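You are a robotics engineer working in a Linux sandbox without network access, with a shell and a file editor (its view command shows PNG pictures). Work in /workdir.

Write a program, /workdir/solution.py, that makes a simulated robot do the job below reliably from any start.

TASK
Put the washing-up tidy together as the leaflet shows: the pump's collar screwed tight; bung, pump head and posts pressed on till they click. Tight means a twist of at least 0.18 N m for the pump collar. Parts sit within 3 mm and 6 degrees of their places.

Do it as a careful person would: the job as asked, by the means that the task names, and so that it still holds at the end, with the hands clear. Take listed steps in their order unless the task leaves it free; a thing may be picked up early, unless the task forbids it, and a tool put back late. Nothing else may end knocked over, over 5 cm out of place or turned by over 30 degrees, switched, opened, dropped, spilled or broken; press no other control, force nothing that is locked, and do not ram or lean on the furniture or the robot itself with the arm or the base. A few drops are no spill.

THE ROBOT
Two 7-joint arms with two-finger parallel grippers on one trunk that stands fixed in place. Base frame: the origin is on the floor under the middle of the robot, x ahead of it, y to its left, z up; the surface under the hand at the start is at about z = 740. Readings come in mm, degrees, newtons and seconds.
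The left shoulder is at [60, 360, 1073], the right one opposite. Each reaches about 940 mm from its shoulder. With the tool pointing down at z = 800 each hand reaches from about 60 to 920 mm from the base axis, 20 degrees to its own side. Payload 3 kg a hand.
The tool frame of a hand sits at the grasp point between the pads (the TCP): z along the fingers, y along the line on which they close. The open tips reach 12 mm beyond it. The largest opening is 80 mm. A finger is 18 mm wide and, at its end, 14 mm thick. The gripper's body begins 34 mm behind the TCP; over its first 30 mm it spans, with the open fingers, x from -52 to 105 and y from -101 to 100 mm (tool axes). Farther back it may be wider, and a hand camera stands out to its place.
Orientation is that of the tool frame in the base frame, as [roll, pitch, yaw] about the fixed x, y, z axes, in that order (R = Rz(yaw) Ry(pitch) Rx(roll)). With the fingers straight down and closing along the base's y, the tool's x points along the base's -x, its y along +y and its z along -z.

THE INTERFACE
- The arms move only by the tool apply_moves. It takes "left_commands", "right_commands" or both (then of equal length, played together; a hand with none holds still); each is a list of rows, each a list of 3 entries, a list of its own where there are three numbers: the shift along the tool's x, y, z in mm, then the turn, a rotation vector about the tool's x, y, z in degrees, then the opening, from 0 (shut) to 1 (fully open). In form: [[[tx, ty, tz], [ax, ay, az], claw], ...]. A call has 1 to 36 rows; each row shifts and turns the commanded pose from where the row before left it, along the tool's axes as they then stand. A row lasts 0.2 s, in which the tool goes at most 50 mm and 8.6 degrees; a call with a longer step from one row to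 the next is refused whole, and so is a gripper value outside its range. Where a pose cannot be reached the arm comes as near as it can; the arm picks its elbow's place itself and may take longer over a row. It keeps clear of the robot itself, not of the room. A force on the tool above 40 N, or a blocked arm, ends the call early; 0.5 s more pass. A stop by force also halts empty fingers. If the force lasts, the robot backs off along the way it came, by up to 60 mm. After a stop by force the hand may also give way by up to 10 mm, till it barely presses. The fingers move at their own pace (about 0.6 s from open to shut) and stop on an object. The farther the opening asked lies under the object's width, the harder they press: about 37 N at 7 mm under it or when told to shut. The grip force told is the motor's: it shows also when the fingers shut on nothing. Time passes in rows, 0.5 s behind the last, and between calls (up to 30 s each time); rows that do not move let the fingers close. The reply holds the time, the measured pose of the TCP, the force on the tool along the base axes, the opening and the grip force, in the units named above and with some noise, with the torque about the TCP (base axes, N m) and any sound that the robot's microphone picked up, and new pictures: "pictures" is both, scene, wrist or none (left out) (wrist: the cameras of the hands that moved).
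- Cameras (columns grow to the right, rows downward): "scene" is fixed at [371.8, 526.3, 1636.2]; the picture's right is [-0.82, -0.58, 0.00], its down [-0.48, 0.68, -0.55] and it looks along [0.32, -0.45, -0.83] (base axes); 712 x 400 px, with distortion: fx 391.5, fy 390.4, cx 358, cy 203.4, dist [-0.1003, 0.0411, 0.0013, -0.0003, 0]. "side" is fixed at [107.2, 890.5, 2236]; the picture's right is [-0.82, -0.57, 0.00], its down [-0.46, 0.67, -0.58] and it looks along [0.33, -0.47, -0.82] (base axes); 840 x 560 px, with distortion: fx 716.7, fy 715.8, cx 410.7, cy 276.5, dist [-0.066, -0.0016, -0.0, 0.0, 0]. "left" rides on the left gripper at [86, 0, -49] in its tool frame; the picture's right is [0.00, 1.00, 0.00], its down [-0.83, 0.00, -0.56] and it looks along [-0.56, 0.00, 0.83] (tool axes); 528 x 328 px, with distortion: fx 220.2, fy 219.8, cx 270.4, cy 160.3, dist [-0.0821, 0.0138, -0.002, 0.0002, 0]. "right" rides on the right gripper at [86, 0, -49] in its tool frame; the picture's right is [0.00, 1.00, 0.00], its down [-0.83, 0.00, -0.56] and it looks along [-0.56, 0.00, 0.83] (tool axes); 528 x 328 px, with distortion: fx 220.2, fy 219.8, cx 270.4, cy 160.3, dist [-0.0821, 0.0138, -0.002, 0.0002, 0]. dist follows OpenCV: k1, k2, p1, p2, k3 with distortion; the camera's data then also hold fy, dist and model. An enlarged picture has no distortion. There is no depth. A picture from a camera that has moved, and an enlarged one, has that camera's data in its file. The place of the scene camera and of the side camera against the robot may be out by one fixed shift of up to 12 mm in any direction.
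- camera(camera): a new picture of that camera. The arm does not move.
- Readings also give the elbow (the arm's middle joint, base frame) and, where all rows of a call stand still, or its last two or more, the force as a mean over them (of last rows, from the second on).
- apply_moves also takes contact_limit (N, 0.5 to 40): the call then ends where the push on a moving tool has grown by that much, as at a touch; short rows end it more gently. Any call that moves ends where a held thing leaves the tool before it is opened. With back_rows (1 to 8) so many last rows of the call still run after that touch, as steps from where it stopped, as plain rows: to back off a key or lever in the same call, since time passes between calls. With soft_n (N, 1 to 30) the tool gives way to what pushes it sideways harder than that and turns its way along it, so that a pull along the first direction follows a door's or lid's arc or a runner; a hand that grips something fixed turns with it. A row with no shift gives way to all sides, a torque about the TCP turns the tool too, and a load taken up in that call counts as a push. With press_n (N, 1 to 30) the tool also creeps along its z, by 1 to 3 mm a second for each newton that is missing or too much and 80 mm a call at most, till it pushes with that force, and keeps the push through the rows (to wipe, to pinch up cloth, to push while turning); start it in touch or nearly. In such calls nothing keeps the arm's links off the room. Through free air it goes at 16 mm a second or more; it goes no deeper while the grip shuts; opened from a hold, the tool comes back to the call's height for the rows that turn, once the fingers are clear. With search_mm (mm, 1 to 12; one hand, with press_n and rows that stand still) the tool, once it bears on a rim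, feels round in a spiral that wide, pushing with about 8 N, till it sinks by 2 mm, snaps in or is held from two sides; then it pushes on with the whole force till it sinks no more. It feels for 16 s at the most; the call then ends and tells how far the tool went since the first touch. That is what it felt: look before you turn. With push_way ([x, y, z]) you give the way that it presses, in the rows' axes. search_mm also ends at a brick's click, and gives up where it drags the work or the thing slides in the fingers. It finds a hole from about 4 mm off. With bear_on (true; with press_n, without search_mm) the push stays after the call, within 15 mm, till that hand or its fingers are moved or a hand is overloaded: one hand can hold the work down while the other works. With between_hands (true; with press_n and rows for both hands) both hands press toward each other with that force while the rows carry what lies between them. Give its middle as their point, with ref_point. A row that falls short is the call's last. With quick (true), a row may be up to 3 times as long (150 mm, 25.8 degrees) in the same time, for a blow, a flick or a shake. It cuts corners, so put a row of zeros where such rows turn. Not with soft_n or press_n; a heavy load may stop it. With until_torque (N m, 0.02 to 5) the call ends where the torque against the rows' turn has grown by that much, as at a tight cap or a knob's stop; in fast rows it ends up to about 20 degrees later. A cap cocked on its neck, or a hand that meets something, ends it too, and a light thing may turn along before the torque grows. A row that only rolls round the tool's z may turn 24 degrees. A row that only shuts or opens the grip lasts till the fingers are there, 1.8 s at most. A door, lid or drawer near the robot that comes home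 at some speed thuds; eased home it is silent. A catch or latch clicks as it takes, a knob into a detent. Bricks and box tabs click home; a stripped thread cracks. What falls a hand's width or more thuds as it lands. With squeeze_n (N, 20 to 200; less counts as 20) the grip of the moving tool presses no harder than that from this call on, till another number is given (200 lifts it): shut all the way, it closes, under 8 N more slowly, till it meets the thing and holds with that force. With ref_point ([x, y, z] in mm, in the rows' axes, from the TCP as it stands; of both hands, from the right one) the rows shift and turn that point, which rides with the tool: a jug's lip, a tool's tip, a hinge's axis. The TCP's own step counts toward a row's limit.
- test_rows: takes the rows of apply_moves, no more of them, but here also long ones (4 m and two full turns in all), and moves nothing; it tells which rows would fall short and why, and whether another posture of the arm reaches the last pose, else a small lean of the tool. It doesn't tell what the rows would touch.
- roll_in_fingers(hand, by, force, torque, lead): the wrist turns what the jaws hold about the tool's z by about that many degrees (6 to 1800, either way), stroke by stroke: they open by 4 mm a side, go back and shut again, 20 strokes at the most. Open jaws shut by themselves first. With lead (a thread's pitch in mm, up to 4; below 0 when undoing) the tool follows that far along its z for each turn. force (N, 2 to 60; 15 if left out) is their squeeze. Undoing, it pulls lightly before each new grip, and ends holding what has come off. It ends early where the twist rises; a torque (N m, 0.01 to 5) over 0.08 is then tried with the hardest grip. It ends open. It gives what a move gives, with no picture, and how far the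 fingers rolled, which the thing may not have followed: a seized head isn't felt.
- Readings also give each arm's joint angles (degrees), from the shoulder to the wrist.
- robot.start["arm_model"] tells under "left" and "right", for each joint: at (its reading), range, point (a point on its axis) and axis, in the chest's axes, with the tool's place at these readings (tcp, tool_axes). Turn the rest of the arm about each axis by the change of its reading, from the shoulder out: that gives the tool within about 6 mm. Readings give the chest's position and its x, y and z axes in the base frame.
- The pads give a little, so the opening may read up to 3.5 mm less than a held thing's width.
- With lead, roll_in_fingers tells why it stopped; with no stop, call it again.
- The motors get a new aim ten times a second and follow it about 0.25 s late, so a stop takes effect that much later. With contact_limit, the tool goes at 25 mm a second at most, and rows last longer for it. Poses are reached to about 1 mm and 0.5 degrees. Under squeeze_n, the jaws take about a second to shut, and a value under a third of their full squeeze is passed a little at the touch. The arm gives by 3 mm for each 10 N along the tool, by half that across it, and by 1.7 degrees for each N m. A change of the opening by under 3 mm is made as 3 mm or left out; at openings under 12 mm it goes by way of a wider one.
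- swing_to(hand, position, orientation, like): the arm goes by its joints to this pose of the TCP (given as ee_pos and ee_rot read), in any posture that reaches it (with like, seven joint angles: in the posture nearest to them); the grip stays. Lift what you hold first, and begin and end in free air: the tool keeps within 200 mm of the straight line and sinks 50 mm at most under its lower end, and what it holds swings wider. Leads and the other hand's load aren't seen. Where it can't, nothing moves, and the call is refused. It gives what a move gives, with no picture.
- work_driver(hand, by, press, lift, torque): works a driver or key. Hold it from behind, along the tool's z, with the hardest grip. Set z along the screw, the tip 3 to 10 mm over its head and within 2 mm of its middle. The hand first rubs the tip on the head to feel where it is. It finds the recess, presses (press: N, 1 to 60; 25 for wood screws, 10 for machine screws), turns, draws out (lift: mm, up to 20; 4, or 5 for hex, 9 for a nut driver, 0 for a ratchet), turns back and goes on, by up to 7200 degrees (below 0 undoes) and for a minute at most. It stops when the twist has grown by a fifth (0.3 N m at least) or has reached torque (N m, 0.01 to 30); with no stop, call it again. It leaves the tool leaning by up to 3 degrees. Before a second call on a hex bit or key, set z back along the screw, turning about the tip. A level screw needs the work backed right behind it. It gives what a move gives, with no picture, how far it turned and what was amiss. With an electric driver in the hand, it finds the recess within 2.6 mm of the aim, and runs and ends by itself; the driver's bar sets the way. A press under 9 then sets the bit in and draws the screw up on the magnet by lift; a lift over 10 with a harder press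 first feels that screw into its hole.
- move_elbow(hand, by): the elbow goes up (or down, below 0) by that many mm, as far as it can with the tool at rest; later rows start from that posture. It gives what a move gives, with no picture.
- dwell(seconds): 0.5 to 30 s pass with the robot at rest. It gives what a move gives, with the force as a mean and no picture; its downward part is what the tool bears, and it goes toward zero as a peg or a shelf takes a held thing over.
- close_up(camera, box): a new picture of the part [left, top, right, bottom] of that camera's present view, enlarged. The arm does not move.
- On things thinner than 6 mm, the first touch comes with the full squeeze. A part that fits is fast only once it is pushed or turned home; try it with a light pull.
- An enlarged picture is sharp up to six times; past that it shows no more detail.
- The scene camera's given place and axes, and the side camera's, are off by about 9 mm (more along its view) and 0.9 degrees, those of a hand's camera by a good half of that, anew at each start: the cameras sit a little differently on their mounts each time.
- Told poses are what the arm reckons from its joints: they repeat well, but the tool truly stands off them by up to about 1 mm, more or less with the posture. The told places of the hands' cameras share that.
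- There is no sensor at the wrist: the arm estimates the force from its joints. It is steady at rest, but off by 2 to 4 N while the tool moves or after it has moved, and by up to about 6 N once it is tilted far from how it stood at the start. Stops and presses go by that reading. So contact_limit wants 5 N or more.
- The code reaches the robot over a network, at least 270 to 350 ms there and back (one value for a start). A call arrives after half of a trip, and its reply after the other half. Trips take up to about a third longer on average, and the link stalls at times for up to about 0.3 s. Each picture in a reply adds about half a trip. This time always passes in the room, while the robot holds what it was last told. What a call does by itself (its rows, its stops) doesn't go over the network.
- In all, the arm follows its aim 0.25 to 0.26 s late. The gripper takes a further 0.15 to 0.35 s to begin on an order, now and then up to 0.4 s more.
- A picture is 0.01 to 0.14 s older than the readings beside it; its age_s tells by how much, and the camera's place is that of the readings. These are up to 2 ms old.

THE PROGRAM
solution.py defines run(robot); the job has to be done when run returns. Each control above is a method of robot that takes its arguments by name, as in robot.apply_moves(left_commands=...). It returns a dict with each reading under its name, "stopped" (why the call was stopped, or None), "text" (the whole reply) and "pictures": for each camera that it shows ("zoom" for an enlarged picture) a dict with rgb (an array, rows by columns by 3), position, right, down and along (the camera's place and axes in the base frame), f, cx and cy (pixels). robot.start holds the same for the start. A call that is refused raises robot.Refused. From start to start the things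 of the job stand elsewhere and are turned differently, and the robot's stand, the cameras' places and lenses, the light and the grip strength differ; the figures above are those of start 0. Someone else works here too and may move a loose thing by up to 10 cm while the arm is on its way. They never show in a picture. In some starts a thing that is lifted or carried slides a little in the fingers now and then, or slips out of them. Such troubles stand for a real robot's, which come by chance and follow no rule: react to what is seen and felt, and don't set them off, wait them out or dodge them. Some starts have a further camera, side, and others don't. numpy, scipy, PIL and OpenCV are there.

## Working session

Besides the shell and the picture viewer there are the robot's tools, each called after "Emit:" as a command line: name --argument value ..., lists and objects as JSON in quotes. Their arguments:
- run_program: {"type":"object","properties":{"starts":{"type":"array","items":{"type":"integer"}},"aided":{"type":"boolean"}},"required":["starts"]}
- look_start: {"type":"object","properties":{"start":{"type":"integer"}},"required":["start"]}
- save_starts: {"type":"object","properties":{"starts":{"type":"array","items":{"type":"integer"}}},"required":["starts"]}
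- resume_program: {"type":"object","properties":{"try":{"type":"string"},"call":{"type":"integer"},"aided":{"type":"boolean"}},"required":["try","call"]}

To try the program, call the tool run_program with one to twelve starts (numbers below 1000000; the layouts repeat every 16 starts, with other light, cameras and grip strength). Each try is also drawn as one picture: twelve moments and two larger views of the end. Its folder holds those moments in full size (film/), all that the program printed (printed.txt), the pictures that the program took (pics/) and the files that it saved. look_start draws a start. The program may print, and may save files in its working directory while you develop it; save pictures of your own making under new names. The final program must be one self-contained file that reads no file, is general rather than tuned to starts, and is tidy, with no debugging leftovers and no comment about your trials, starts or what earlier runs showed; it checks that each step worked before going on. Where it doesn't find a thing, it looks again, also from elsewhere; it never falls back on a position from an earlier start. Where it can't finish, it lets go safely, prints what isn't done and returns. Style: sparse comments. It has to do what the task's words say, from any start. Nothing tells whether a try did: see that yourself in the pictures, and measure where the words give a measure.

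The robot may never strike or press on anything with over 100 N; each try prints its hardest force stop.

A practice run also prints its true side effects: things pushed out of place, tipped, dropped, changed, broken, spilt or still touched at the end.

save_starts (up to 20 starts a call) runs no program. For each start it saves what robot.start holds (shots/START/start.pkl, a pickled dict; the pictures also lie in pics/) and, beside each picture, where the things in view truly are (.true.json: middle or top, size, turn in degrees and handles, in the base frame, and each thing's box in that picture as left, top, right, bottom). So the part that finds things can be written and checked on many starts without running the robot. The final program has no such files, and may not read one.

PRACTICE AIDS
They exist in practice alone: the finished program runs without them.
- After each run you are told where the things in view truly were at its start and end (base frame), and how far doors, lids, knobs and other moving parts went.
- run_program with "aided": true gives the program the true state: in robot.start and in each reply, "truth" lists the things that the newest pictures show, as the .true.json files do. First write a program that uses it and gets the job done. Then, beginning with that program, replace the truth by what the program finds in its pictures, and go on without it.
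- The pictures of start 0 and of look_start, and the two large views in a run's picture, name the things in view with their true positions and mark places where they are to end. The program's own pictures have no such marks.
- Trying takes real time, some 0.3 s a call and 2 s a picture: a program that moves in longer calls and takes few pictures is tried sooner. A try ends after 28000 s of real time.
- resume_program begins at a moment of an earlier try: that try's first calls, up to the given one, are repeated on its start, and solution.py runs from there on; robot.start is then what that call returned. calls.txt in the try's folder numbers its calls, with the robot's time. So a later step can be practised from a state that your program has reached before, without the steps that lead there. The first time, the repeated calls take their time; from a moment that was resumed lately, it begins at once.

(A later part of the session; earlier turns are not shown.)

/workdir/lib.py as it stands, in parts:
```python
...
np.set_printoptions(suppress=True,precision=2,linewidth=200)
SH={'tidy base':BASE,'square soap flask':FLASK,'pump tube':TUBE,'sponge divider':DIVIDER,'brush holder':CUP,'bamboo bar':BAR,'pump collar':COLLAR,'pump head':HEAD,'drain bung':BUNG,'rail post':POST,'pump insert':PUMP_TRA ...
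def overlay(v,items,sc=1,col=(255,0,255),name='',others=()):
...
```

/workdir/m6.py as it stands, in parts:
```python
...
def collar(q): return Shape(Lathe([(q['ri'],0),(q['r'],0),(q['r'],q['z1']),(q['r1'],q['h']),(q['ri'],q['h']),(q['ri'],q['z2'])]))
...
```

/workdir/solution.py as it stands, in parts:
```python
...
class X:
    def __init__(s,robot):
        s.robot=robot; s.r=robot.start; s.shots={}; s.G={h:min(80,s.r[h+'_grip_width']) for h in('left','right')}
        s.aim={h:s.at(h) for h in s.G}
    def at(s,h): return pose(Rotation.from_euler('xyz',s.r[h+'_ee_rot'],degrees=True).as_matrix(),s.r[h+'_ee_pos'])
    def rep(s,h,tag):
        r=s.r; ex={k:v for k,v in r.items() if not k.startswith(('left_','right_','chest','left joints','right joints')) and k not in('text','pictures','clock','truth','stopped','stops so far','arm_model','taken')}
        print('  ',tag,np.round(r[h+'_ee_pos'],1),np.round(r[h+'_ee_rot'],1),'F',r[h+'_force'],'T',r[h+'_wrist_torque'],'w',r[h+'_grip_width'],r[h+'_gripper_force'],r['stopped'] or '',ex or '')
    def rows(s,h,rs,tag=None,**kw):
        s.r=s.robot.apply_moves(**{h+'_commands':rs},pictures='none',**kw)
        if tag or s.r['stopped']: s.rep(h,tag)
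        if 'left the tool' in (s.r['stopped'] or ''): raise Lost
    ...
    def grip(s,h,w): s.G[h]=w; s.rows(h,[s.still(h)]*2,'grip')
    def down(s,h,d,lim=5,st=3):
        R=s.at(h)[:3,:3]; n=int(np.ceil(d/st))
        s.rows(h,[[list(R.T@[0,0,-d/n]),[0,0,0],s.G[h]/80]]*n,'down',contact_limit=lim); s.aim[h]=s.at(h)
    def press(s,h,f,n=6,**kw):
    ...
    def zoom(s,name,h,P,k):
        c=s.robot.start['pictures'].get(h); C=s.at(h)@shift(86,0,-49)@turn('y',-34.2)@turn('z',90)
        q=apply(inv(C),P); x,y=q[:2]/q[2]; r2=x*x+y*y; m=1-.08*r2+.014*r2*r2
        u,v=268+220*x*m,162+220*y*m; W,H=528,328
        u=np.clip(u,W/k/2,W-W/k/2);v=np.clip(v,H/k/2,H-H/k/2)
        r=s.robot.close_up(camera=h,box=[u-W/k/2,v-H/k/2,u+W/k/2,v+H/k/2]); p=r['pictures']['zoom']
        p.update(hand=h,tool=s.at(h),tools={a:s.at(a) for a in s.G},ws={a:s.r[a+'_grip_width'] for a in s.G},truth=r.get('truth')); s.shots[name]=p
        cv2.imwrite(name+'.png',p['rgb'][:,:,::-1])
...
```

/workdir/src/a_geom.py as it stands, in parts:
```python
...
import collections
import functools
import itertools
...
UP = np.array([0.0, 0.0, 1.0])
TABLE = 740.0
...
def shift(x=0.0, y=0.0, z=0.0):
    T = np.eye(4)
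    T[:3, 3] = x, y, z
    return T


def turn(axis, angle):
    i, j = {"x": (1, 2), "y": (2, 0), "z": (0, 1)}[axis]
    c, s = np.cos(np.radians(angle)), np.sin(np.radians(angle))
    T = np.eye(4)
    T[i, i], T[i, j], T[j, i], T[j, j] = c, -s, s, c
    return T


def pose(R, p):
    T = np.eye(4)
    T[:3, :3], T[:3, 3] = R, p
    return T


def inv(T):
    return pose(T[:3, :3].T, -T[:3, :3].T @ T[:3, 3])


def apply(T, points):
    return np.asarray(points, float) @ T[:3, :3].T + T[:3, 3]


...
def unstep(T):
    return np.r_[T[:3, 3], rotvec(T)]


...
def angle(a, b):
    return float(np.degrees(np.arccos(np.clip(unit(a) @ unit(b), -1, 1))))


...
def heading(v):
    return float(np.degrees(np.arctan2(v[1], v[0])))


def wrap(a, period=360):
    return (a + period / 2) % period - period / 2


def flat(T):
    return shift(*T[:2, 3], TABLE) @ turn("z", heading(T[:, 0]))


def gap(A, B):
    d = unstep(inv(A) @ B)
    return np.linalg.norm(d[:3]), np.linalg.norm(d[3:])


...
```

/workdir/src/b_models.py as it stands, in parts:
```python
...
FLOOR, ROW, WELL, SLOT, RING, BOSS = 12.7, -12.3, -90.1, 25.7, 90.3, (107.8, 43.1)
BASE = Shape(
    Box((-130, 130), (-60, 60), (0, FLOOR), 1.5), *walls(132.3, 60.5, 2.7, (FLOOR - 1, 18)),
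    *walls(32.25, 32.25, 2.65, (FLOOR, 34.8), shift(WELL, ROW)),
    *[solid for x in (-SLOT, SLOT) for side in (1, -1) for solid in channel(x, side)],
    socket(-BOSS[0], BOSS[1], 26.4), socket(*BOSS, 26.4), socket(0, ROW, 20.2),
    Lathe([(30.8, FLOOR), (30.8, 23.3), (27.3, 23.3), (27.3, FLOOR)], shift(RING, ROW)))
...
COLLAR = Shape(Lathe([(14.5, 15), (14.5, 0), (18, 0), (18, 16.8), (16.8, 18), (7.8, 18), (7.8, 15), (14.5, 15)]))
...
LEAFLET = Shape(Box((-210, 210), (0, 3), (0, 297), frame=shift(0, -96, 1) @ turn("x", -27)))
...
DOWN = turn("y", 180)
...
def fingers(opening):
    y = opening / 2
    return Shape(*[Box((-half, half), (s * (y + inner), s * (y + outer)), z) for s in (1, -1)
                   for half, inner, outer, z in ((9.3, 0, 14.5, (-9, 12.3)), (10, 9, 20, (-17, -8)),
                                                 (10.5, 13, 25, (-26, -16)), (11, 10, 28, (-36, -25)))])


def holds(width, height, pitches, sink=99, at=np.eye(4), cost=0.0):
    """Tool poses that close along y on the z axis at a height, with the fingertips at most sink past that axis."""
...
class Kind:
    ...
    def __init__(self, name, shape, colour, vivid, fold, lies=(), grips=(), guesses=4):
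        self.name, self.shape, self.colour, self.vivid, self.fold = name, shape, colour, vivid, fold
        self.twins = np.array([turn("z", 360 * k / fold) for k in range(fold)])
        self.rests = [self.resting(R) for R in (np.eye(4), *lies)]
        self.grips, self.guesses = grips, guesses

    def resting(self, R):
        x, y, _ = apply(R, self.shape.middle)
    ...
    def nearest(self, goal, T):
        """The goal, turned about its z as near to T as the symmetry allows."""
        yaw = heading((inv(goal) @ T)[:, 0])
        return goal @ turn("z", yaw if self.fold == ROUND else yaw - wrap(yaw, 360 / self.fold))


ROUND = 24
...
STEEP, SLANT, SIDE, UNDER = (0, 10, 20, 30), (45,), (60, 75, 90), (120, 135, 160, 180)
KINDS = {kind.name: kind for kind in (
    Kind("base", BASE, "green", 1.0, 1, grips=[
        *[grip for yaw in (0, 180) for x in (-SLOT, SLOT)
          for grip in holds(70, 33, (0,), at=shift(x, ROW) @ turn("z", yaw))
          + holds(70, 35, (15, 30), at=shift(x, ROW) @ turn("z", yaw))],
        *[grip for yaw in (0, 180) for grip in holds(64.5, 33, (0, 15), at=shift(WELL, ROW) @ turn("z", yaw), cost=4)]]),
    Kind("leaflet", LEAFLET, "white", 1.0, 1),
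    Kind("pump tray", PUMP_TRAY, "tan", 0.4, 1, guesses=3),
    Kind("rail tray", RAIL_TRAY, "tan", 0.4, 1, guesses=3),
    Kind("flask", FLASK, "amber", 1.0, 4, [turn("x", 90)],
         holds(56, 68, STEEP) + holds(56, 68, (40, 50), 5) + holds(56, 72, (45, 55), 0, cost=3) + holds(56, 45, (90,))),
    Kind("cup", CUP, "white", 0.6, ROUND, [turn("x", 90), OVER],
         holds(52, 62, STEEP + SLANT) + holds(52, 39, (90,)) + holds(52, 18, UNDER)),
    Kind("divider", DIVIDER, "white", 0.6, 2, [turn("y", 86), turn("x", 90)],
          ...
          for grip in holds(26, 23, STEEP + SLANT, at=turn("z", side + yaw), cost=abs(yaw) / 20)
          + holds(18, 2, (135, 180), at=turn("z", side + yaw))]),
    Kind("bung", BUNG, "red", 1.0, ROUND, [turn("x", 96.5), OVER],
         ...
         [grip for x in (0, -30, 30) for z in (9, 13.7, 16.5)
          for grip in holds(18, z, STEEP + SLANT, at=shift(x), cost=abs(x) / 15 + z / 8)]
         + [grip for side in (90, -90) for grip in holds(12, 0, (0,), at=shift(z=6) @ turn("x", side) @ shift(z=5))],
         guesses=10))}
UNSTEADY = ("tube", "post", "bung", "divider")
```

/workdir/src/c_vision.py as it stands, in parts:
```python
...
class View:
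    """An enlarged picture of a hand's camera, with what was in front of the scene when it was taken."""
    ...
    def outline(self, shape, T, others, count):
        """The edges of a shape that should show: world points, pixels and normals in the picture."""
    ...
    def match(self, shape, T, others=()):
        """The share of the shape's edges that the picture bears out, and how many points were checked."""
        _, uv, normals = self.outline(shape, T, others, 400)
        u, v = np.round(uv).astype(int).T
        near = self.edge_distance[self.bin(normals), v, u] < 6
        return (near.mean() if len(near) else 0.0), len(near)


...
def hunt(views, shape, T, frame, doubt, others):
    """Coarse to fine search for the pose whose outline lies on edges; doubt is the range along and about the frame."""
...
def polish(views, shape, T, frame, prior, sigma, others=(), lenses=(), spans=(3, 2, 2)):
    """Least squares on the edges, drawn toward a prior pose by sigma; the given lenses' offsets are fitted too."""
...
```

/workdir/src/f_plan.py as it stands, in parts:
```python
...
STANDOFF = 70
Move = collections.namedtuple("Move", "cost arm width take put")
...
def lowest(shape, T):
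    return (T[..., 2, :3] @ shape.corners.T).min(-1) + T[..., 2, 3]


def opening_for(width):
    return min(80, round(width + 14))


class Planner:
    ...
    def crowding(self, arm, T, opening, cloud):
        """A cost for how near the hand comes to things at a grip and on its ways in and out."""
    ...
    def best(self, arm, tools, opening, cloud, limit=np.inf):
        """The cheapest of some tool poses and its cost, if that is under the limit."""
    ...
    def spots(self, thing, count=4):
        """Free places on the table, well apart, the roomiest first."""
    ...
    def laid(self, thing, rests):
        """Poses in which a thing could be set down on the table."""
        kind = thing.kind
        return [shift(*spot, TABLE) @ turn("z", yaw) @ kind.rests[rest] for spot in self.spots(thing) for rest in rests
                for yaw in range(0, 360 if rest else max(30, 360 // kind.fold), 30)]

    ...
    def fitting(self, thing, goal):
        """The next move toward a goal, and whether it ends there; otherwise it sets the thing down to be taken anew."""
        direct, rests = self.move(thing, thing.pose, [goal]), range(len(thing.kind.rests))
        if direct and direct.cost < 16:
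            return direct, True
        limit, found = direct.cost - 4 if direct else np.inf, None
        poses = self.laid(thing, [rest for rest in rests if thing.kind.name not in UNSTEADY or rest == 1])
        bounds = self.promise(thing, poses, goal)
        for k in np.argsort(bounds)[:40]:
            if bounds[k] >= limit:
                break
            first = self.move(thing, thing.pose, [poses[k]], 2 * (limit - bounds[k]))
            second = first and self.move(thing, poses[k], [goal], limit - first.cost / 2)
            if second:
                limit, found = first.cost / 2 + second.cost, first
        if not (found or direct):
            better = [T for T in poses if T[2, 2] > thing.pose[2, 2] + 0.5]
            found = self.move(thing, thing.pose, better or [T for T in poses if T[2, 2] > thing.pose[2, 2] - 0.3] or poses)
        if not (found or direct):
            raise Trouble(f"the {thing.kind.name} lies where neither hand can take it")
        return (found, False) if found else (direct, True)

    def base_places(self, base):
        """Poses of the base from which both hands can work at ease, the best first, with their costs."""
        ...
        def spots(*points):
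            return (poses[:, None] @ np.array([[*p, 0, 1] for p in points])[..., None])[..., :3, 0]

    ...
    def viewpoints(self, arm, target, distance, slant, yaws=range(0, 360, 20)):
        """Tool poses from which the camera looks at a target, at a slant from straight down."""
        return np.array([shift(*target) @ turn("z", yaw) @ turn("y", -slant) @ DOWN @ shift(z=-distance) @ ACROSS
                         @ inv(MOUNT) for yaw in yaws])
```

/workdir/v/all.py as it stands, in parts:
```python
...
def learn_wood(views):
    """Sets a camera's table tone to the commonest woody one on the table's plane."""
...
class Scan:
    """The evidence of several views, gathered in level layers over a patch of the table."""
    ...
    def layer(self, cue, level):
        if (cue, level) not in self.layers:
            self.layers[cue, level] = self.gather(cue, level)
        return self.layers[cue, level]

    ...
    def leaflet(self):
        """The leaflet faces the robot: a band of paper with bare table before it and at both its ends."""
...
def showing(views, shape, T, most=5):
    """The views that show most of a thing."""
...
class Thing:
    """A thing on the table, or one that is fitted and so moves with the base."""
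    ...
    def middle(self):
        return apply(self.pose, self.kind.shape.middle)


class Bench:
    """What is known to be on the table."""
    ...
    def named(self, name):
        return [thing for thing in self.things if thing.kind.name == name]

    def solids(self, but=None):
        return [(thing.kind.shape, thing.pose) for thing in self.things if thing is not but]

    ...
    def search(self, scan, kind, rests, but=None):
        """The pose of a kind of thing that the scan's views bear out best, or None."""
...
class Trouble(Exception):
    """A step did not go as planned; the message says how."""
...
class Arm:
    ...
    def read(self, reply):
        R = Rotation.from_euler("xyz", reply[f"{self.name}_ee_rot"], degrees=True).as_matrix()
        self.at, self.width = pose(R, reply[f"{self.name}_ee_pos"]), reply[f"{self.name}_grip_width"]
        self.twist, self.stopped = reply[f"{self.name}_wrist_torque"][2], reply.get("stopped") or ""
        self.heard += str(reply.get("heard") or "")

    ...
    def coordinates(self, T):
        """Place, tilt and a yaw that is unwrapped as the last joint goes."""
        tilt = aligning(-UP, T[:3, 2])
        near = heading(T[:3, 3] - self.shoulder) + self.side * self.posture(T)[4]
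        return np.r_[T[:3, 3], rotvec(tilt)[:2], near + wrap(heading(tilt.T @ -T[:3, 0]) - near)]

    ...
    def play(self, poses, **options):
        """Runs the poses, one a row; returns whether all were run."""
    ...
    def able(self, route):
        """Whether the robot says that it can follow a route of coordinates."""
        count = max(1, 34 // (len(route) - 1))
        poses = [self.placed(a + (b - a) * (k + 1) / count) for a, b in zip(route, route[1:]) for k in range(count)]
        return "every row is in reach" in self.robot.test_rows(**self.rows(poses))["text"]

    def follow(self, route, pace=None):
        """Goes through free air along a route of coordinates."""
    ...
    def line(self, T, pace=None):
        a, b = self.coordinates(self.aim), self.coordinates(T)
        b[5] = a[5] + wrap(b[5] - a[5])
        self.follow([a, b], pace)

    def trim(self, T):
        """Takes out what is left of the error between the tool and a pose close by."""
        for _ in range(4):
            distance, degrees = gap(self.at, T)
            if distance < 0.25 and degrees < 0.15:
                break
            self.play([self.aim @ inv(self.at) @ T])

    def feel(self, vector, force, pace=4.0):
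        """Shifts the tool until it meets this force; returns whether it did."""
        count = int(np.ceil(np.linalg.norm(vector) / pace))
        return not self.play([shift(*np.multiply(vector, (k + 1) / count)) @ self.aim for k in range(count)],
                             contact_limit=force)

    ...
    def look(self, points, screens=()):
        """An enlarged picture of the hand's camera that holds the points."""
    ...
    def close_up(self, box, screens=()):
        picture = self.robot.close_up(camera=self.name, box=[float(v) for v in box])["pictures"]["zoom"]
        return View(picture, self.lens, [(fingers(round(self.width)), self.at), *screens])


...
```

```bash
cd /workdir && python3 - <<'E'
s=open('src/b_models.py').read()
s=s.replace('holds(56, 68, STEEP) + holds(56, 68, (40, 50), 5)','holds(56, 72, STEEP) + holds(56, 68, (40, 50), 5)')
s=s.replace('holds(70, 35, (15, 30),','holds(70, 35, (10, 20),').replace('holds(52, 18, UNDER)','holds(52, 13, UNDER)')
s=s.replace('holds(18, z, STEEP + SLANT, at','holds(18, z, (0, 10, 20), at').replace('holds(18, 2, (135, 180)','holds(18, 0, (135, 180)')
open('src/b_models.py','w').write(s)
E
cat > src/g_job.py <<'E'


# ---------------------------------------------------------------- the job

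# A part's pose on the base, how far above it the part meets a rim, and whether it clicks.
Seat = collections.namedtuple("Seat", "name place entry clicks")
LEAFLET_STEPS = (
    Seat("bung", shift(0, ROW, 13.2), 7, True),
    Seat("flask", shift(WELL, ROW, FLOOR), 22, False),
    Seat("tube", shift(WELL, ROW, FLOOR + 14), 82, False),
    Seat("collar", shift(WELL, ROW, FLOOR + 94), 40, False),
    Seat("head", shift(WELL, ROW, FLOOR + 121), 13, True),
    Seat("divider", shift(-SLOT, ROW, FLOOR), 24, False),
    Seat("divider", shift(SLOT, ROW, FLOOR), 24, False),
    Seat("cup", shift(RING, ROW, FLOOR), 10.6, False),
    Seat("post", shift(-BOSS[0], BOSS[1], 13.4), 13, True),
    Seat("post", shift(*BOSS, 13.4), 13, True),
    Seat("bar", shift(0, BOSS[1], 163.4), 13, False))
HOSTS = {"tube": ("flask", 96), "collar": ("flask", 96), "head": ("tube", 120)}
THREAD, TWIST = 9.0, 0.3
POKES = [(0, 0)] + [(r * np.cos(a), r * np.sin(a)) for r, n in ((1.1, 4), (2.2, 8)) for a in np.arange(n) * 2 * np.pi / n]


def around(shape, T, margin):
    points = apply(T, shape.corners)
    return np.vstack([points + margin * np.array(d) for d in itertools.product((-1, 1), (-1, 1), (0,))])


class Job:
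    def __init__(self, robot):
        self.robot, self.bench = robot, Bench()
        self.arms = [Arm(robot, "left"), Arm(robot, "right")]
        self.planner = Planner(self.bench, self.arms)
        self.base, self.fitted = None, {}

    # ------------------------------------------------------------ getting about

    def travel(self, arm, T):
        for other in self.arms:
            if other is not arm:
                self.park(other)
        self.go(arm, T)

    def go(self, arm, T):
        route = self.planner.route(arm, T)
        if not arm.able(route):
            self.planner.banned.append((arm, T))
            raise Trouble(f"the {arm.name} arm cannot get to {np.round(T[:3, 3])}")
        arm.follow(route)

    def park(self, arm):
        if arm.side * arm.aim[1, 3] < 380 or arm.aim[2, 3] < 1060 or arm.aim[0, 3] > 560:
            self.go(arm, shift(470, 480 * arm.side, 1100) @ DOWN)

    def watch(self, target, distance, slant, yaws=range(0, 360, 20), arms=None):
        """Brings a free hand's camera to look at a point; returns that arm."""
        cloud, found = self.bench.cloud(), []
        for arm, extra in itertools.product(arms or self.arms, (0, 15)):
            tools = self.planner.viewpoints(arm, target, distance + 4 * extra, slant + extra, yaws)
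            cost, T = self.planner.best(arm, tools, 80, cloud)
            found += [(cost + extra / 3, arm, T)] if T is not None else []
        if not found:
            raise Trouble(f"no camera can look at {np.round(target)}")
        _, arm, T = min(found, key=lambda one: one[0])
        arm.opening = 80
        self.travel(arm, T)
        return arm

    # ------------------------------------------------------------ finding things

    def sweep(self):
        """Pictures of the whole table, from three places with each hand."""
        views = []
        for arm in self.arms:
            arm.opening, own = 80, []
            for x, y, pitch in ((530, 100, -19), (680, 270, -20), (530, 400, -19)):
                self.travel(arm, shift(x, y * arm.side, 1105) @ turn("y", -pitch) @ DOWN)
                own += [arm.close_up([u, v, u + 284, v + 176]) for u in (0, 244) for v in (0, 152)]
            if arm.lens.wood is None:
                learn_wood(own)
            views += own
        return Scan(views, (280, -640), (1080, 740))

    def calibrate(self, guess):
        """Looks at the base from several sides with each hand, to learn how the cameras sit."""
        views = []
        for arm in self.arms:
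            ahead = heading(guess[:3, 3] - arm.shoulder)
            for yaw in (-75, 0, 75):
                with contextlib.suppress(Trouble):
                    self.watch(guess[:3, 3], 320, 22, ahead + yaw + np.array([-10, 0, 10]), [arm])
                    views.append(arm.look(around(BASE, guess, 15)))
        return calibrate(views, guess, [14, 14, 10, 1.2, 1.2, 3])

    def survey(self):
        """Finds everything that is not yet fitted."""
        scan = self.sweep()
        if not self.bench.surveyed:
            guess = self.bench.search(scan, KINDS["base"], [0])[1]
            found = None if guess is None else self.calibrate(guess)
            if found is None:
                raise Trouble("the base was not found")
            self.base, self.bench.surveyed = Thing(KINDS["base"], flat(found)), True
            scan = Scan(scan.views, (280, -640), (1080, 740))
        else:
            self.relocate(self.base, scan)
        self.bench.things = [self.base, *self.fitted.values()]
        self.bench.brink = scan.low + scan.CELL * (np.argwhere(scan.layer("white", 0) > 0.8) - scan.BORDER)
        guess = scan.leaflet()
        T, edges, _ = self.bench.refit(showing(scan.views, LEAFLET, guess), KINDS["leaflet"], guess, 20)
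        self.bench.things.append(Thing(KINDS["leaflet"], T if edges > 0.5 else guess))
        for kind in list(KINDS.values())[2:]:
            for _ in range(2 if kind.name in ("divider", "post") else 1)[len(self.bench.named(kind.name)):]:
                usual = [0, 1] if kind.name == "bung" else [0]
                worth, T = self.bench.search(scan, kind, usual)
                if worth < 0.85 and len(kind.rests) > 1:
                    T = self.bench.search(scan, kind, range(len(kind.rests)))[1]
                if T is not None:
                    self.bench.things.append(Thing(kind, T))

    def relocate(self, thing, scan):
        worth, T = self.bench.search(scan, thing.kind, range(len(thing.kind.rests)), thing)
        if T is not None:
            thing.pose = T
        return T is not None

    def seek(self, thing):
        """Looks for a thing near where it last was, and failing that over the whole table."""
        centre, views = np.r_[thing.middle[:2], TABLE], []
        reach = 135 + thing.kind.shape.reach
        self.bench.things.remove(thing)
        try:
            arms = None
            for yaws in (range(-70, -10, 10), range(20, 80, 10)):
                with contextlib.suppress(Trouble):
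                    arms = [self.watch(centre, 2 * reach + 50, 20, yaws, arms)]
                    views.append(arms[0].look(around(LEAFLET, shift(*centre) @ np.diag([0, 0, 0, 1]), 0.8 * reach)))
            found = views and self.relocate(thing, Scan(views, centre[:2] - reach, centre[:2] + reach))
        finally:
            self.bench.things.append(thing)
        if not found:
            self.survey()

    def sight(self, view, thing, reach):
        """Corrects a loose or fitted thing's place from one picture; returns whether the picture shows it."""
        T, edges, colour = self.bench.refit([view], thing.kind, thing.pose, reach, thing)
        if edges > 0.5 and colour > 0.15:
            thing.pose = T
        return edges > 0.5 and colour > 0.15

    # ------------------------------------------------------------ taking and putting

    def pick(self, thing, move):
        arm, planned = move.arm, thing.pose
        arm.opening = opening_for(move.width)
        try:
            self.travel(arm, move.take @ shift(z=-STANDOFF))
        except Trouble:
            self.planner.banned.append((arm, move.take))
            raise
        if not self.sight(arm.look(around(thing.kind.shape, planned, 12)), thing, 7):
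            self.seek(thing)
            raise Trouble(f"the {thing.kind.name} was not where it had been seen")
        take = thing.kind.nearest(thing.pose, planned) @ inv(planned) @ move.take
        if self.planner.crowding(arm, take, arm.opening, self.bench.cloud()) == np.inf and gap(take, move.take)[0] > 2:
            raise Trouble(f"the {thing.kind.name} has to be taken another way")
        arm.line(take @ shift(z=-32))
        arm.trim(take @ shift(z=-32))
        arm.feel(32 * take[:3, 2], 9)
        if (take - arm.at)[:3, 3] @ take[:3, 2] < 3:
            arm.grip(0)
        if not -4 < arm.width - move.width < 4.5 or arm.opening:
            arm.grip(opening_for(move.width))
            arm.line(take @ shift(z=-STANDOFF))
            self.planner.banned.append((arm, move.take))
            self.seek(thing)
            raise Trouble(f"the hand missed the {thing.kind.name}")
        arm.load, arm.held = thing, shift(y=-(inv(arm.at) @ take)[1, 3]) @ inv(arm.at) @ thing.pose
        arm.line(shift(z=22) @ arm.aim, 7)

    def bring(self, arm, goals, rise):
        """Carries the load over the easiest of some goals; returns that goal."""
        thing, width = arm.load, arm.width
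        tools = (np.array(goals)[:, None] @ thing.kind.twins @ inv(arm.held)).reshape(-1, 4, 4)
        for _ in range(4):
            T = self.planner.best(arm, shift(z=1) @ tools, opening_for(width), self.bench.cloud(thing))[1]
            if T is None:
                break
            route = self.planner.route(arm, shift(z=rise - 1) @ T)
            if arm.able(route + [arm.coordinates(T)]):
                arm.follow(route)
                return shift(z=-1) @ T @ arm.held
            self.planner.banned.append((arm, T))
        raise Trouble(f"the {thing.kind.name} cannot be put down as it is held")

    def inspect(self, arm, points=np.zeros((0, 3))):
        """A picture of the load and some points; corrects how the load sits in the fingers."""
        shape = arm.load.kind.shape
        view = arm.look(np.vstack([around(shape, arm.at @ arm.held, 10), points]))
        others, before = self.bench.solids(arm.load), arm.at @ arm.held
        for doubt in ([2.5, 1.6, 2.5, 1, 3, 1.5], [9, 2, 12, 2, 20, 3]):
            T = fit([view], shape, before, doubt, others, arm.at)
            if view.match(shape, T, others)[0] > 0.5:
                arm.held = inv(arm.at) @ arm.load.kind.nearest(T, before) if arm.load.kind.fold == ROUND else inv(arm.at) @ T
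                break
        arm.load.pose = arm.at @ arm.held
        return view

    def release(self, arm):
        if arm.load:
            arm.load.pose, arm.load = arm.at @ arm.held, None
        arm.grip(opening_for(arm.width))
        arm.line(arm.aim @ shift(z=-STANDOFF), 20)

    def set_down(self, arm, goals):
        thing = arm.load
        goal = self.bring(arm, goals, 24)
        self.inspect(arm)
        T = shift(z=12) @ thing.kind.nearest(goal, thing.pose) @ inv(arm.held)
        if lowest(fingers(round(arm.width)), T) > TABLE + 10:
            arm.line(T)
        arm.feel([0, 0, TABLE - 6 - lowest(thing.kind.shape, arm.aim @ arm.held)], 6.5, 2)
        self.release(arm)
        thing.pose = shift(z=TABLE - lowest(thing.kind.shape, thing.pose)) @ thing.pose
        if not self.sight(arm.look(around(thing.kind.shape, thing.pose, 20)), thing, 14):
            self.seek(thing)

    def free_hands(self):
        """Sets down what a hand still holds, as it is held if no steady pose can be had."""
        for arm in self.arms:
            if arm.load:
                with contextlib.suppress(Trouble):
                    self.set_down(arm, self.planner.laid(arm.load, arm.load.kind.steady))
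            if arm.load:
                T = pose((arm.at @ arm.held)[:3, :3], [0, 0, 0])
                T = shift(z=TABLE - lowest(arm.load.kind.shape, T)) @ T
                self.set_down(arm, [shift(*spot) @ turn("z", yaw) @ T for spot in self.planner.spots(arm.load)
                                    for yaw in range(0, 360, 45)])

    def centre_base(self):
        """Moves the base to where both hands can work on it, unless it stands there."""
        for _, T, stays in self.planner.base_places(self.base)[:60]:
            move = None if stays else self.planner.move(self.base, self.base.pose, [T], 25)
            if move:
                self.pick(self.base, move)
                self.set_down(move.arm, [T])
            if move or stays:
                return

    # ------------------------------------------------------------ fitting a part

    def goal(self, seat):
        T = self.base.pose @ seat.place
        if seat.name in HOSTS:
            host, height = HOSTS[seat.name]
            T[:2, 3] = apply(self.bench.named(host)[0].pose, [0, 0, height])[:2]
        return T

    def align(self, arm, seat, rise):
        """Looks at the load and its seat, and brings the one to a height right over the other."""
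        mouth = shift(z=seat.entry) @ self.goal(seat)
        view = self.inspect(arm, apply(mouth, list(itertools.product((-45, 45), (-45, 45), (-20, 0)))))
        if seat.name in HOSTS:
            self.sight(view, self.bench.named(HOSTS[seat.name][0])[0], 4)
        elif not self.sight(view, self.base, 7):
            raise Trouble("the base is not where it was")
        T = shift(z=rise) @ arm.load.kind.nearest(self.goal(seat), arm.load.pose) @ inv(arm.held)
        arm.line(shift(z=max(0, arm.aim[2, 3] - T[2, 3])) @ T, 10)
        arm.feel([0, 0, T[2, 3] - arm.aim[2, 3] - 0.01], 8)
        return T

    def insert(self, arm, seat):
        """Lowers the load into its seat, feeling round for the way in where it meets a rim."""
        def left():
            return (arm.at @ arm.held)[2, 3] - self.goal(seat)[2, 3]

        self.bring(arm, [self.goal(seat)], seat.entry + 12)
        for k, poke in enumerate([(0, 0), *POKES]):
            if k in (0, 1, 6):
                T = self.align(arm, seat, seat.entry + 3)
            else:
                arm.line(shift(*poke) @ T, 10)
            arm.trim(shift(*poke) @ T)
            arm.feel([0, 0, -left() - 4], 11, 4 if seat.entry > 20 else 2)
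            if left() < (seat.entry - 3 if seat.clicks else 2.5):
                return
            arm.line(shift(z=seat.entry + 3 - left()) @ arm.aim, 10)
        raise Trouble(f"the {seat.name} does not go into its place")

    def press(self, arm, travel, force):
        """Pushes straight down with a force; returns whether there was a click since the last time it was heard."""
        if not arm.feel([0, 0, -travel - 0.3 * force], force, 1.2):
            arm.line(shift(z=arm.at[2, 3] - arm.aim[2, 3]) @ arm.aim)
        return "snap" in arm.heard

    def poke_home(self, thing):
        """Presses a part home with the shut fingertips."""
        top = shift(*apply(thing.pose, [0, 0, thing.kind.shape.corners[:, 2].max()]) + (12.3 + 8) * UP)
        tools, cloud = top @ np.array([turn("z", yaw) for yaw in range(0, 360, 15)]) @ DOWN, self.bench.cloud(thing)
        cost, arm, T = min(((*self.planner.best(arm, tools, 0, cloud), arm) for arm in self.arms), key=lambda one: one[0])
        cost, T, arm = cost, arm, T
        if T is None:
            raise Trouble(f"no hand can press on the {thing.kind.name}")
        arm.opening, arm.heard = 0, ""
        self.travel(arm, shift(z=12) @ T)
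        arm.feel([0, 0, -24], 7)
        clicked = self.press(arm, 8, 33)
        arm.line(shift(z=STANDOFF) @ T)
        arm.grip(60)
        return arm, clicked

    def height(self, arm, thing, goal):
        """How far above a goal a picture shows the part, or None where it is not on that seat."""
        shape, others = thing.kind.shape, self.bench.solids(thing)
        goal = thing.kind.nearest(goal, thing.pose)
        start = shift(z=np.clip(thing.pose[2, 3] - goal[2, 3], 0, 12)) @ goal
        view = arm.look(around(shape, start, 15))
        T = hunt([view], shape, start, start, [1.2, 1.2, 9, 1, 1, 3], others)
        T = polish([view], shape, T, start, start, np.array([0.4, 0.4, 9, 0.7, 0.7, 2]), others)
        if view.match(shape, T, others)[0] > 0.45:
            thing.pose = T
            return T[2, 3] - goal[2, 3]
        return None

    def screw(self, collar, seat):
        """Turns the collar down its thread and tightens it."""
        T = self.goal(seat)
        T[:2, 3], T[2, 3] = collar.pose[:2, 3], collar.pose[2, 3] + 19
        tools, cloud = T @ collar.kind.twins @ DOWN, self.bench.cloud(collar)
        _, T, arm = min(((*self.planner.best(arm, tools, 56, cloud), arm) for arm in self.arms), key=lambda one: one[0])
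        if T is None:
            raise Trouble("no hand can reach the collar")
        arm.opening = 56
        self.travel(arm, shift(z=40) @ T)
        self.sight(arm.look(around(COLLAR, collar.pose, 15)), collar, 5)
        T[:2, 3] = collar.pose[:2, 3]
        seated = self.goal(seat)[2, 3] - THREAD + 19
        for _ in range(6):
            arm.line(T)
            arm.trim(T)
            arm.read(self.robot.roll_in_fingers(hand=arm.name, by=360, force=15, torque=TWIST, lead=3))
            arm.aim, arm.opening = arm.at, 56
            T = shift(z=max(arm.at[2, 3], seated) - T[2, 3]) @ T
            if "twist" in arm.stopped:
                break
        arm.line(T)
        arm.trim(T)
        arm.grip(0)
        rest, twist = arm.twist, 0
        for _ in range(20):
            arm.play([arm.aim @ turn("z", 2)] * 3)
            twist = max(twist, arm.twist - rest)
            if twist > TWIST:
                break
        self.release(arm)
        return arm, twist

    def fit_part(self, index):
        """Takes a part to its seat, by way of the table if the hand has to take it anew; returns whether it got there."""
        seat = LEAFLET_STEPS[index]
        loose = [thing for thing in self.bench.named(seat.name) if thing.base is None]
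        if not loose:
            self.survey()
            raise Trouble(f"the {seat.name} was not found")
        plans = []
        for thing in loose:
            try:
                plans.append((thing, *self.planner.fitting(thing, self.goal(seat))))
            except Trouble:
                if thing is loose[-1] and not plans:
                    self.seek(thing)
                    raise
        thing, move, direct = min(plans, key=lambda plan: plan[1].cost + 20 * (not plan[2]))
        self.pick(thing, move)
        arm = move.arm
        try:
            if not direct:
                self.set_down(arm, [move.put])
                return False
            arm.heard = ""
            self.insert(arm, seat)
            clicked = seat.clicks and self.press(arm, 8, 28)
        except Trouble as trouble:
            if not arm.load:
                self.seek(thing)
            raise trouble
        self.release(arm)
        T, thing.base, self.fitted[index] = thing.pose, self.base, thing
        thing.pose = T
        self.secure(index, arm, clicked)
        return True

    def secure(self, index, arm, clicked):
        """Checks that a part that was let go is on its seat, and presses or screws it home."""
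        seat, thing = LEAFLET_STEPS[index], self.fitted[index]
        height = self.height(arm, thing, self.goal(seat))
        if height is not None and seat.clicks and not clicked:
            arm, clicked = self.poke_home(thing)
            height = self.height(arm, thing, self.goal(seat))
        if height is not None and seat.name == "collar":
            arm, twist = self.screw(thing, seat)
            height = self.height(arm, thing, shift(z=-THREAD) @ self.goal(seat))
        print(seat.name, height, clicked)

    def attempt(self, action, tries):
        for _ in range(tries):
            try:
                self.free_hands()
                if action() is not False:
                    return True
            except Trouble as trouble:
                print(trouble)
        return False

    def run(self):
        if not self.attempt(self.survey, 3):
            return
        self.attempt(self.centre_base, 4)
        for index, seat in enumerate(LEAFLET_STEPS):
            if not self.attempt(functools.partial(self.fit_part, index), 7):
                print("Not done:", ", ".join(seat.name for seat in LEAFLET_STEPS[index:]))
                break
        for arm in self.arms:
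            self.park(arm)


def run(robot):
    Job(robot).run()
E
sed -i 's/^import functools/import contextlib\nimport functools/' src/a_geom.py
python3 - <<'E'
s=open('/workdir/src/b_models.py').read()
s=s.replace('UNSTEADY = ("tube", "post", "bung", "divider")\n','')
s=s.replace('''        self.grips, self.guesses = grips, guesses
''','''        self.grips, self.guesses = grips, guesses
        self.steady = [1] if name in ("tube", "post", "bung", "divider") else range(len(self.rests))
''')
open('/workdir/src/b_models.py','w').write(s)
s=open('/workdir/src/f_plan.py').read()
s=s.replace('direct, rests = self.move(thing, thing.pose, [goal]), range(len(thing.kind.rests))','direct = self.move(thing, thing.pose, [goal])')
s=s.replace('self.laid(thing, [rest for rest in rests if thing.kind.name not in UNSTEADY or rest == 1])','self.laid(thing, thing.kind.steady)')
open('/workdir/src/f_plan.py','w').write(s)
s=open('/workdir/src/g_job.py').read()
s=s.replace('''        cost, arm, T = min(((*self.planner.best(arm, tools, 0, cloud), arm) for arm in self.arms), key=lambda one: one[0])
        cost, T, arm = cost, arm, T
''','''        _, T, arm = min(((*self.planner.best(arm, tools, 0, cloud), arm) for arm in self.arms), key=lambda one: one[0])
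''')
open('/workdir/src/g_job.py','w').write(s)
E
cat > debug.py <<'E'


# ---- development hooks
import pickle, time, traceback
np.set_printoptions(suppress=True, precision=1, linewidth=220)
LOG = open("log.txt", "w", buffering=1)
NM={'tidy base':'base','square soap flask':'flask','pump tube':'tube','sponge divider':'divider','brush holder':'cup','bamboo bar':'bar','pump collar':'collar','pump head':'head','drain bung':'bung','rail post':'post','pump insert':'pump tray','rail insert':'rail tray','tidy leaflet':'leaflet'}
D = dict(n=0, depth=0, truth=[], clock=0, views=0, job=None)
def log(*a): print("%4d %4.0f %s" % (D["n"], D["clock"], "  " * D["depth"]) + " ".join(str(x) for x in a), file=LOG)
def show(x):
    if isinstance(x, np.ndarray) and x.shape == (4, 4): return "<%.1f %.1f %.1f t%.1f y%.1f>" % (*x[:3, 3], min(angle(x[:3, 2], UP), angle(x[:3, 2], -UP)), heading(x[:, 0]))
    if isinstance(x, Thing): return x.kind.name + show(x.pose)
    if isinstance(x, (Arm, Kind, Seat)): return x.name
    if isinstance(x, Move): return "Move(%.1f %s w%.0f %s -> %s)" % (x.cost, x.arm.name, x.width, show(x.take), show(x.put))
    if isinstance(x, View): return "v%d" % x.n
    if isinstance(x, (float, np.floating)): return "%.2f" % x
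    if isinstance(x, (tuple, list)): return "(" + " ".join(show(y) for y in x[:4]) + ")"
    if isinstance(x, np.ndarray): return str(x) if x.size < 7 else "arr"
    return str(x) if isinstance(x, (int, str, bool, np.bool_, type(None))) else "."
def err(kind, T):
    m = apply(T, kind.shape.middle); c = [np.array(t["centre"]) - m for t in D["truth"] if NM.get(t["name"]) == kind.name]
    ts = [t for t in D["truth"] if NM.get(t["name"]) == kind.name]
    if not c: return ""
    k = int(np.argmin(np.linalg.norm(c, axis=1)))
    return "truth-est %s tilt %s dyaw %.1f" % (c[k], ts[k]["tilt"], wrap(ts[k]["yaw"] - heading(T[:, 0]), 360 / kind.fold))
class Spy:
    def __init__(s, robot): s.r, s.start, s.Refused = robot, robot.start, robot.Refused
    def __getattr__(s, name):
        def call(**kw):
            r = getattr(s.r, name)(**kw); D["n"] += 1; D["clock"] = r.get("clock", D["clock"])
            if r.get("truth"): D["truth"] = r["truth"]
            h = "left" if "left_commands" in kw or kw.get("hand") == "left" else "right"
            if name == "test_rows":
                if "every row" not in r["text"]: log("test_rows", r["text"][:300].replace("\n", " "))
            elif name != "close_up" and (r.get("stopped") or r.get("heard") or "contact_limit" in kw or name != "apply_moves"):
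                log("~", name[:5], kw.get("contact_limit", ""), np.array(r[h + "_ee_pos"]), "F", r[h + "_force"], "T", r[h + "_wrist_torque"][2], "w", r[h + "_grip_width"], r.get("heard") or "", r.get("fingers rolled") or "", (r.get("stopped") or "")[:70])
            return r
        return call
def trace(cls, name, after=None, enter=True):
    f = getattr(cls, name)
    def g(self, *a, **k):
        t0 = time.process_time()
        if enter: log(name, *[show(x) for x in a])
        D["depth"] += 1
        try: r = f(self, *a, **k)
        finally: D["depth"] -= 1
        dt = time.process_time() - t0
        if r is not None or after or not enter: log(name, "=", show(r), after(self, r, *a) if after else "", "[%.0fs]" % dt if dt > 2 else "")
        return r
    setattr(cls, name, g)
def draw(view, items, tag):
    im = cv2.resize(view.rgb[:, :, ::-1], None, fx=1.5, fy=1.5, interpolation=cv2.INTER_CUBIC)
    for sh, T in items:
        _, uv, _ = view.outline(sh, T, [i for i in items if i[1] is not T], 700)
        for u in np.round((uv + .5) * 1.5 - .5).astype(int): im[u[1], u[0]] = (255, 0, 255)
    im = im[::-1, ::-1].copy(); cv2.putText(im, "v%d %s" % (view.n, tag), (3, 14), 0, .5, (0, 255, 255), 1)
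    cv2.imwrite("v%03d.png" % view.n, im)
_vinit = View.__init__
def vinit(self, picture, lens, screens):
    _vinit(self, picture, lens, screens); D["views"] += 1; self.n = D["views"]; D["view"] = self
    job = D["job"]; arm = [a for a in job.arms if a.lens is lens][0]
    pickle.dump(dict(jpg=cv2.imencode(".png", self.rgb)[1], pic={k: v for k, v in picture.items() if k != "rgb"}, hand=arm.name, offset=lens.offset, wood=lens.wood, at=arm.at, width=arm.width,
                     load=arm.load and arm.load.kind.name, held=arm.held, things=[(t.kind.name, t.pose) for t in job.bench.things], truth=D["truth"]), VIEWS); VIEWS.flush()
VIEWS = open("views.pkl", "wb")
View.__init__ = vinit
def after_sight(job, r, view, thing, *a): draw(view, job.bench.solids(), "sight " + thing.kind.name); return show(thing) + " " + err(thing.kind, thing.pose)
def after_inspect(job, r, arm, *a):
    draw(r, job.bench.solids(), "held")
    return "%s held %s m %.2f %s" % (show(arm.load), unstep(inv(D["held"]) @ arm.held), r.match(arm.load.kind.shape, arm.load.pose, job.bench.solids(arm.load))[0], err(arm.load.kind, arm.load.pose))
def after_height(job, r, arm, thing, goal): draw(D["view"], job.bench.solids(), "height"); return show(thing) + " m %.2f " % D["view"].match(thing.kind.shape, thing.pose, job.bench.solids(thing))[0] + err(thing.kind, thing.pose)
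def after_pick(job, r, thing, move): D["held"] = move.arm.held; return "w %.1f" % move.arm.width
def after_survey(job, r):
    return "\n" + "\n".join("            " + show(t) for t in job.bench.things) + "\n            " + " ".join(str(a.lens.offset) for a in job.arms)
trace(Job, "sight", after_sight, False); trace(Job, "inspect", after_inspect, False); trace(Job, "height", after_height, False); trace(Job, "pick", after_pick); trace(Job, "survey", after_survey)
for n in "seek set_down insert press poke_home screw fit_part centre_base calibrate bring".split(): trace(Job, n)
trace(Planner, "fitting", None, False); trace(Bench, "search", lambda b, r, scan, kind, *a: kind.name, False)
_refit = Bench.refit
def refit(self, views, kind, T, reach, but=None, **k):
    r = _refit(self, views, kind, T, reach, but, **k)
    if not k: log("refit", kind.name, "%.2f/%.2f" % r[1:], "moved", unstep(inv(T) @ r[0]))
    return r
Bench.refit = refit
_tinit = Trouble.__init__
def tinit(self, text): Exception.__init__(self, text); log("TROUBLE", text)
Trouble.__init__ = tinit
def run(robot):
    D["job"] = job = Job(Spy(robot))
    try: job.run()
    except Exception: log(traceback.format_exc()); raise
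    finally: log("cpu %.0f" % time.process_time())
E
cat > build.sh <<'E'
#!/bin/bash
cd /workdir
if [ "$1" = final ]; then cat src/[a-z]_*.py > solution.py; else cat src/[a-z]_*.py debug.py > solution.py; fi
python3 -m py_compile solution.py && wc -l solution.py; rm -rf __pycache__
E
chmod +x build.sh; ./build.sh
```

```text
1721 solution.py
```

Emit:
run_program --starts '[24]' --aided true

```text
start 24: the program ran to its end; ended at 416 s after 265 calls; force stops 0; side effects: sc plug is still touched; picture: runs/013_start24/film.png
truly, at the start (base frame, mm): tidy base middle [596.0, -48.0, 758.0], turned -3.0 degrees; square soap flask middle [854.0, 213.0, 788.0], turned 6.0 degrees; pump tube middle [713.0, 250.0, 809.0], turned -92.0 degrees; sponge divider middle [603.0, -354.0, 777.0], turned -82.0 degrees; sponge divider middle [614.0, -433.0, 777.0], turned -82.0 degrees; brush holder middle [697.0, -180.0, 779.0], turned -118.0 degrees; bamboo bar middle [466.0, -253.0, 746.0], turned 18.0 degrees; pump collar middle [616.0, 344.0, 754.0], turned 6.0 degrees; pump head middle [644.0, 227.0, 759.0], turned 4.0 degrees; drain bung middle [608.0, 235.0, 759.0], turned -92.0 degrees; rail post middle [722.0, -409.0, 827.0], turned -82.0 degrees; rail post middle [729.0, -463.0, 827.0], turned -82.0 degrees; pump insert middle [639.0, 303.0, 785.0], turned -92.0 degrees; rail insert middle [624.0, -392.0, 749.0], turned -82.0 degrees
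truly, at the end (base frame, mm): tidy base middle [490.0, 1.0, 758.0], turned 90.0 degrees; square soap flask middle [854.0, 213.0, 788.0], turned 6.0 degrees; pump tube middle [713.0, 251.0, 809.0], turned -92.0 degrees; sponge divider middle [603.0, -354.0, 777.0], turned -82.0 degrees; sponge divider middle [614.0, -433.0, 777.0], turned -82.0 degrees; brush holder middle [697.0, -180.0, 779.0], turned -118.0 degrees; bamboo bar middle [466.0, -253.0, 746.0], turned 18.0 degrees; pump collar middle [616.0, 344.0, 754.0], turned 6.0 degrees; pump head middle [644.0, 227.0, 759.0], turned 4.0 degrees; drain bung middle [470.0, -480.0, 1089.0], turned 116.0 degrees; rail post middle [722.0, -409.0, 827.0], turned -82.0 degrees; rail post middle [729.0, -463.0, 827.0], turned -82.0 degrees; rail insert middle [624.0, -392.0, 749.0], turned -82.0 degrees; pump insert middle [639.0, 303.0, 785.0], turned -92.0 degrees
the base was not found
the base is not where it was
the base is not where it was
the bung was not where it had been seen
the base is not where it was
the base is not where it was
the base is not where it was
the base is not where it was
Not done: bung, flask, tube, collar, head, divider, divider, cup, post, post, bar
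```

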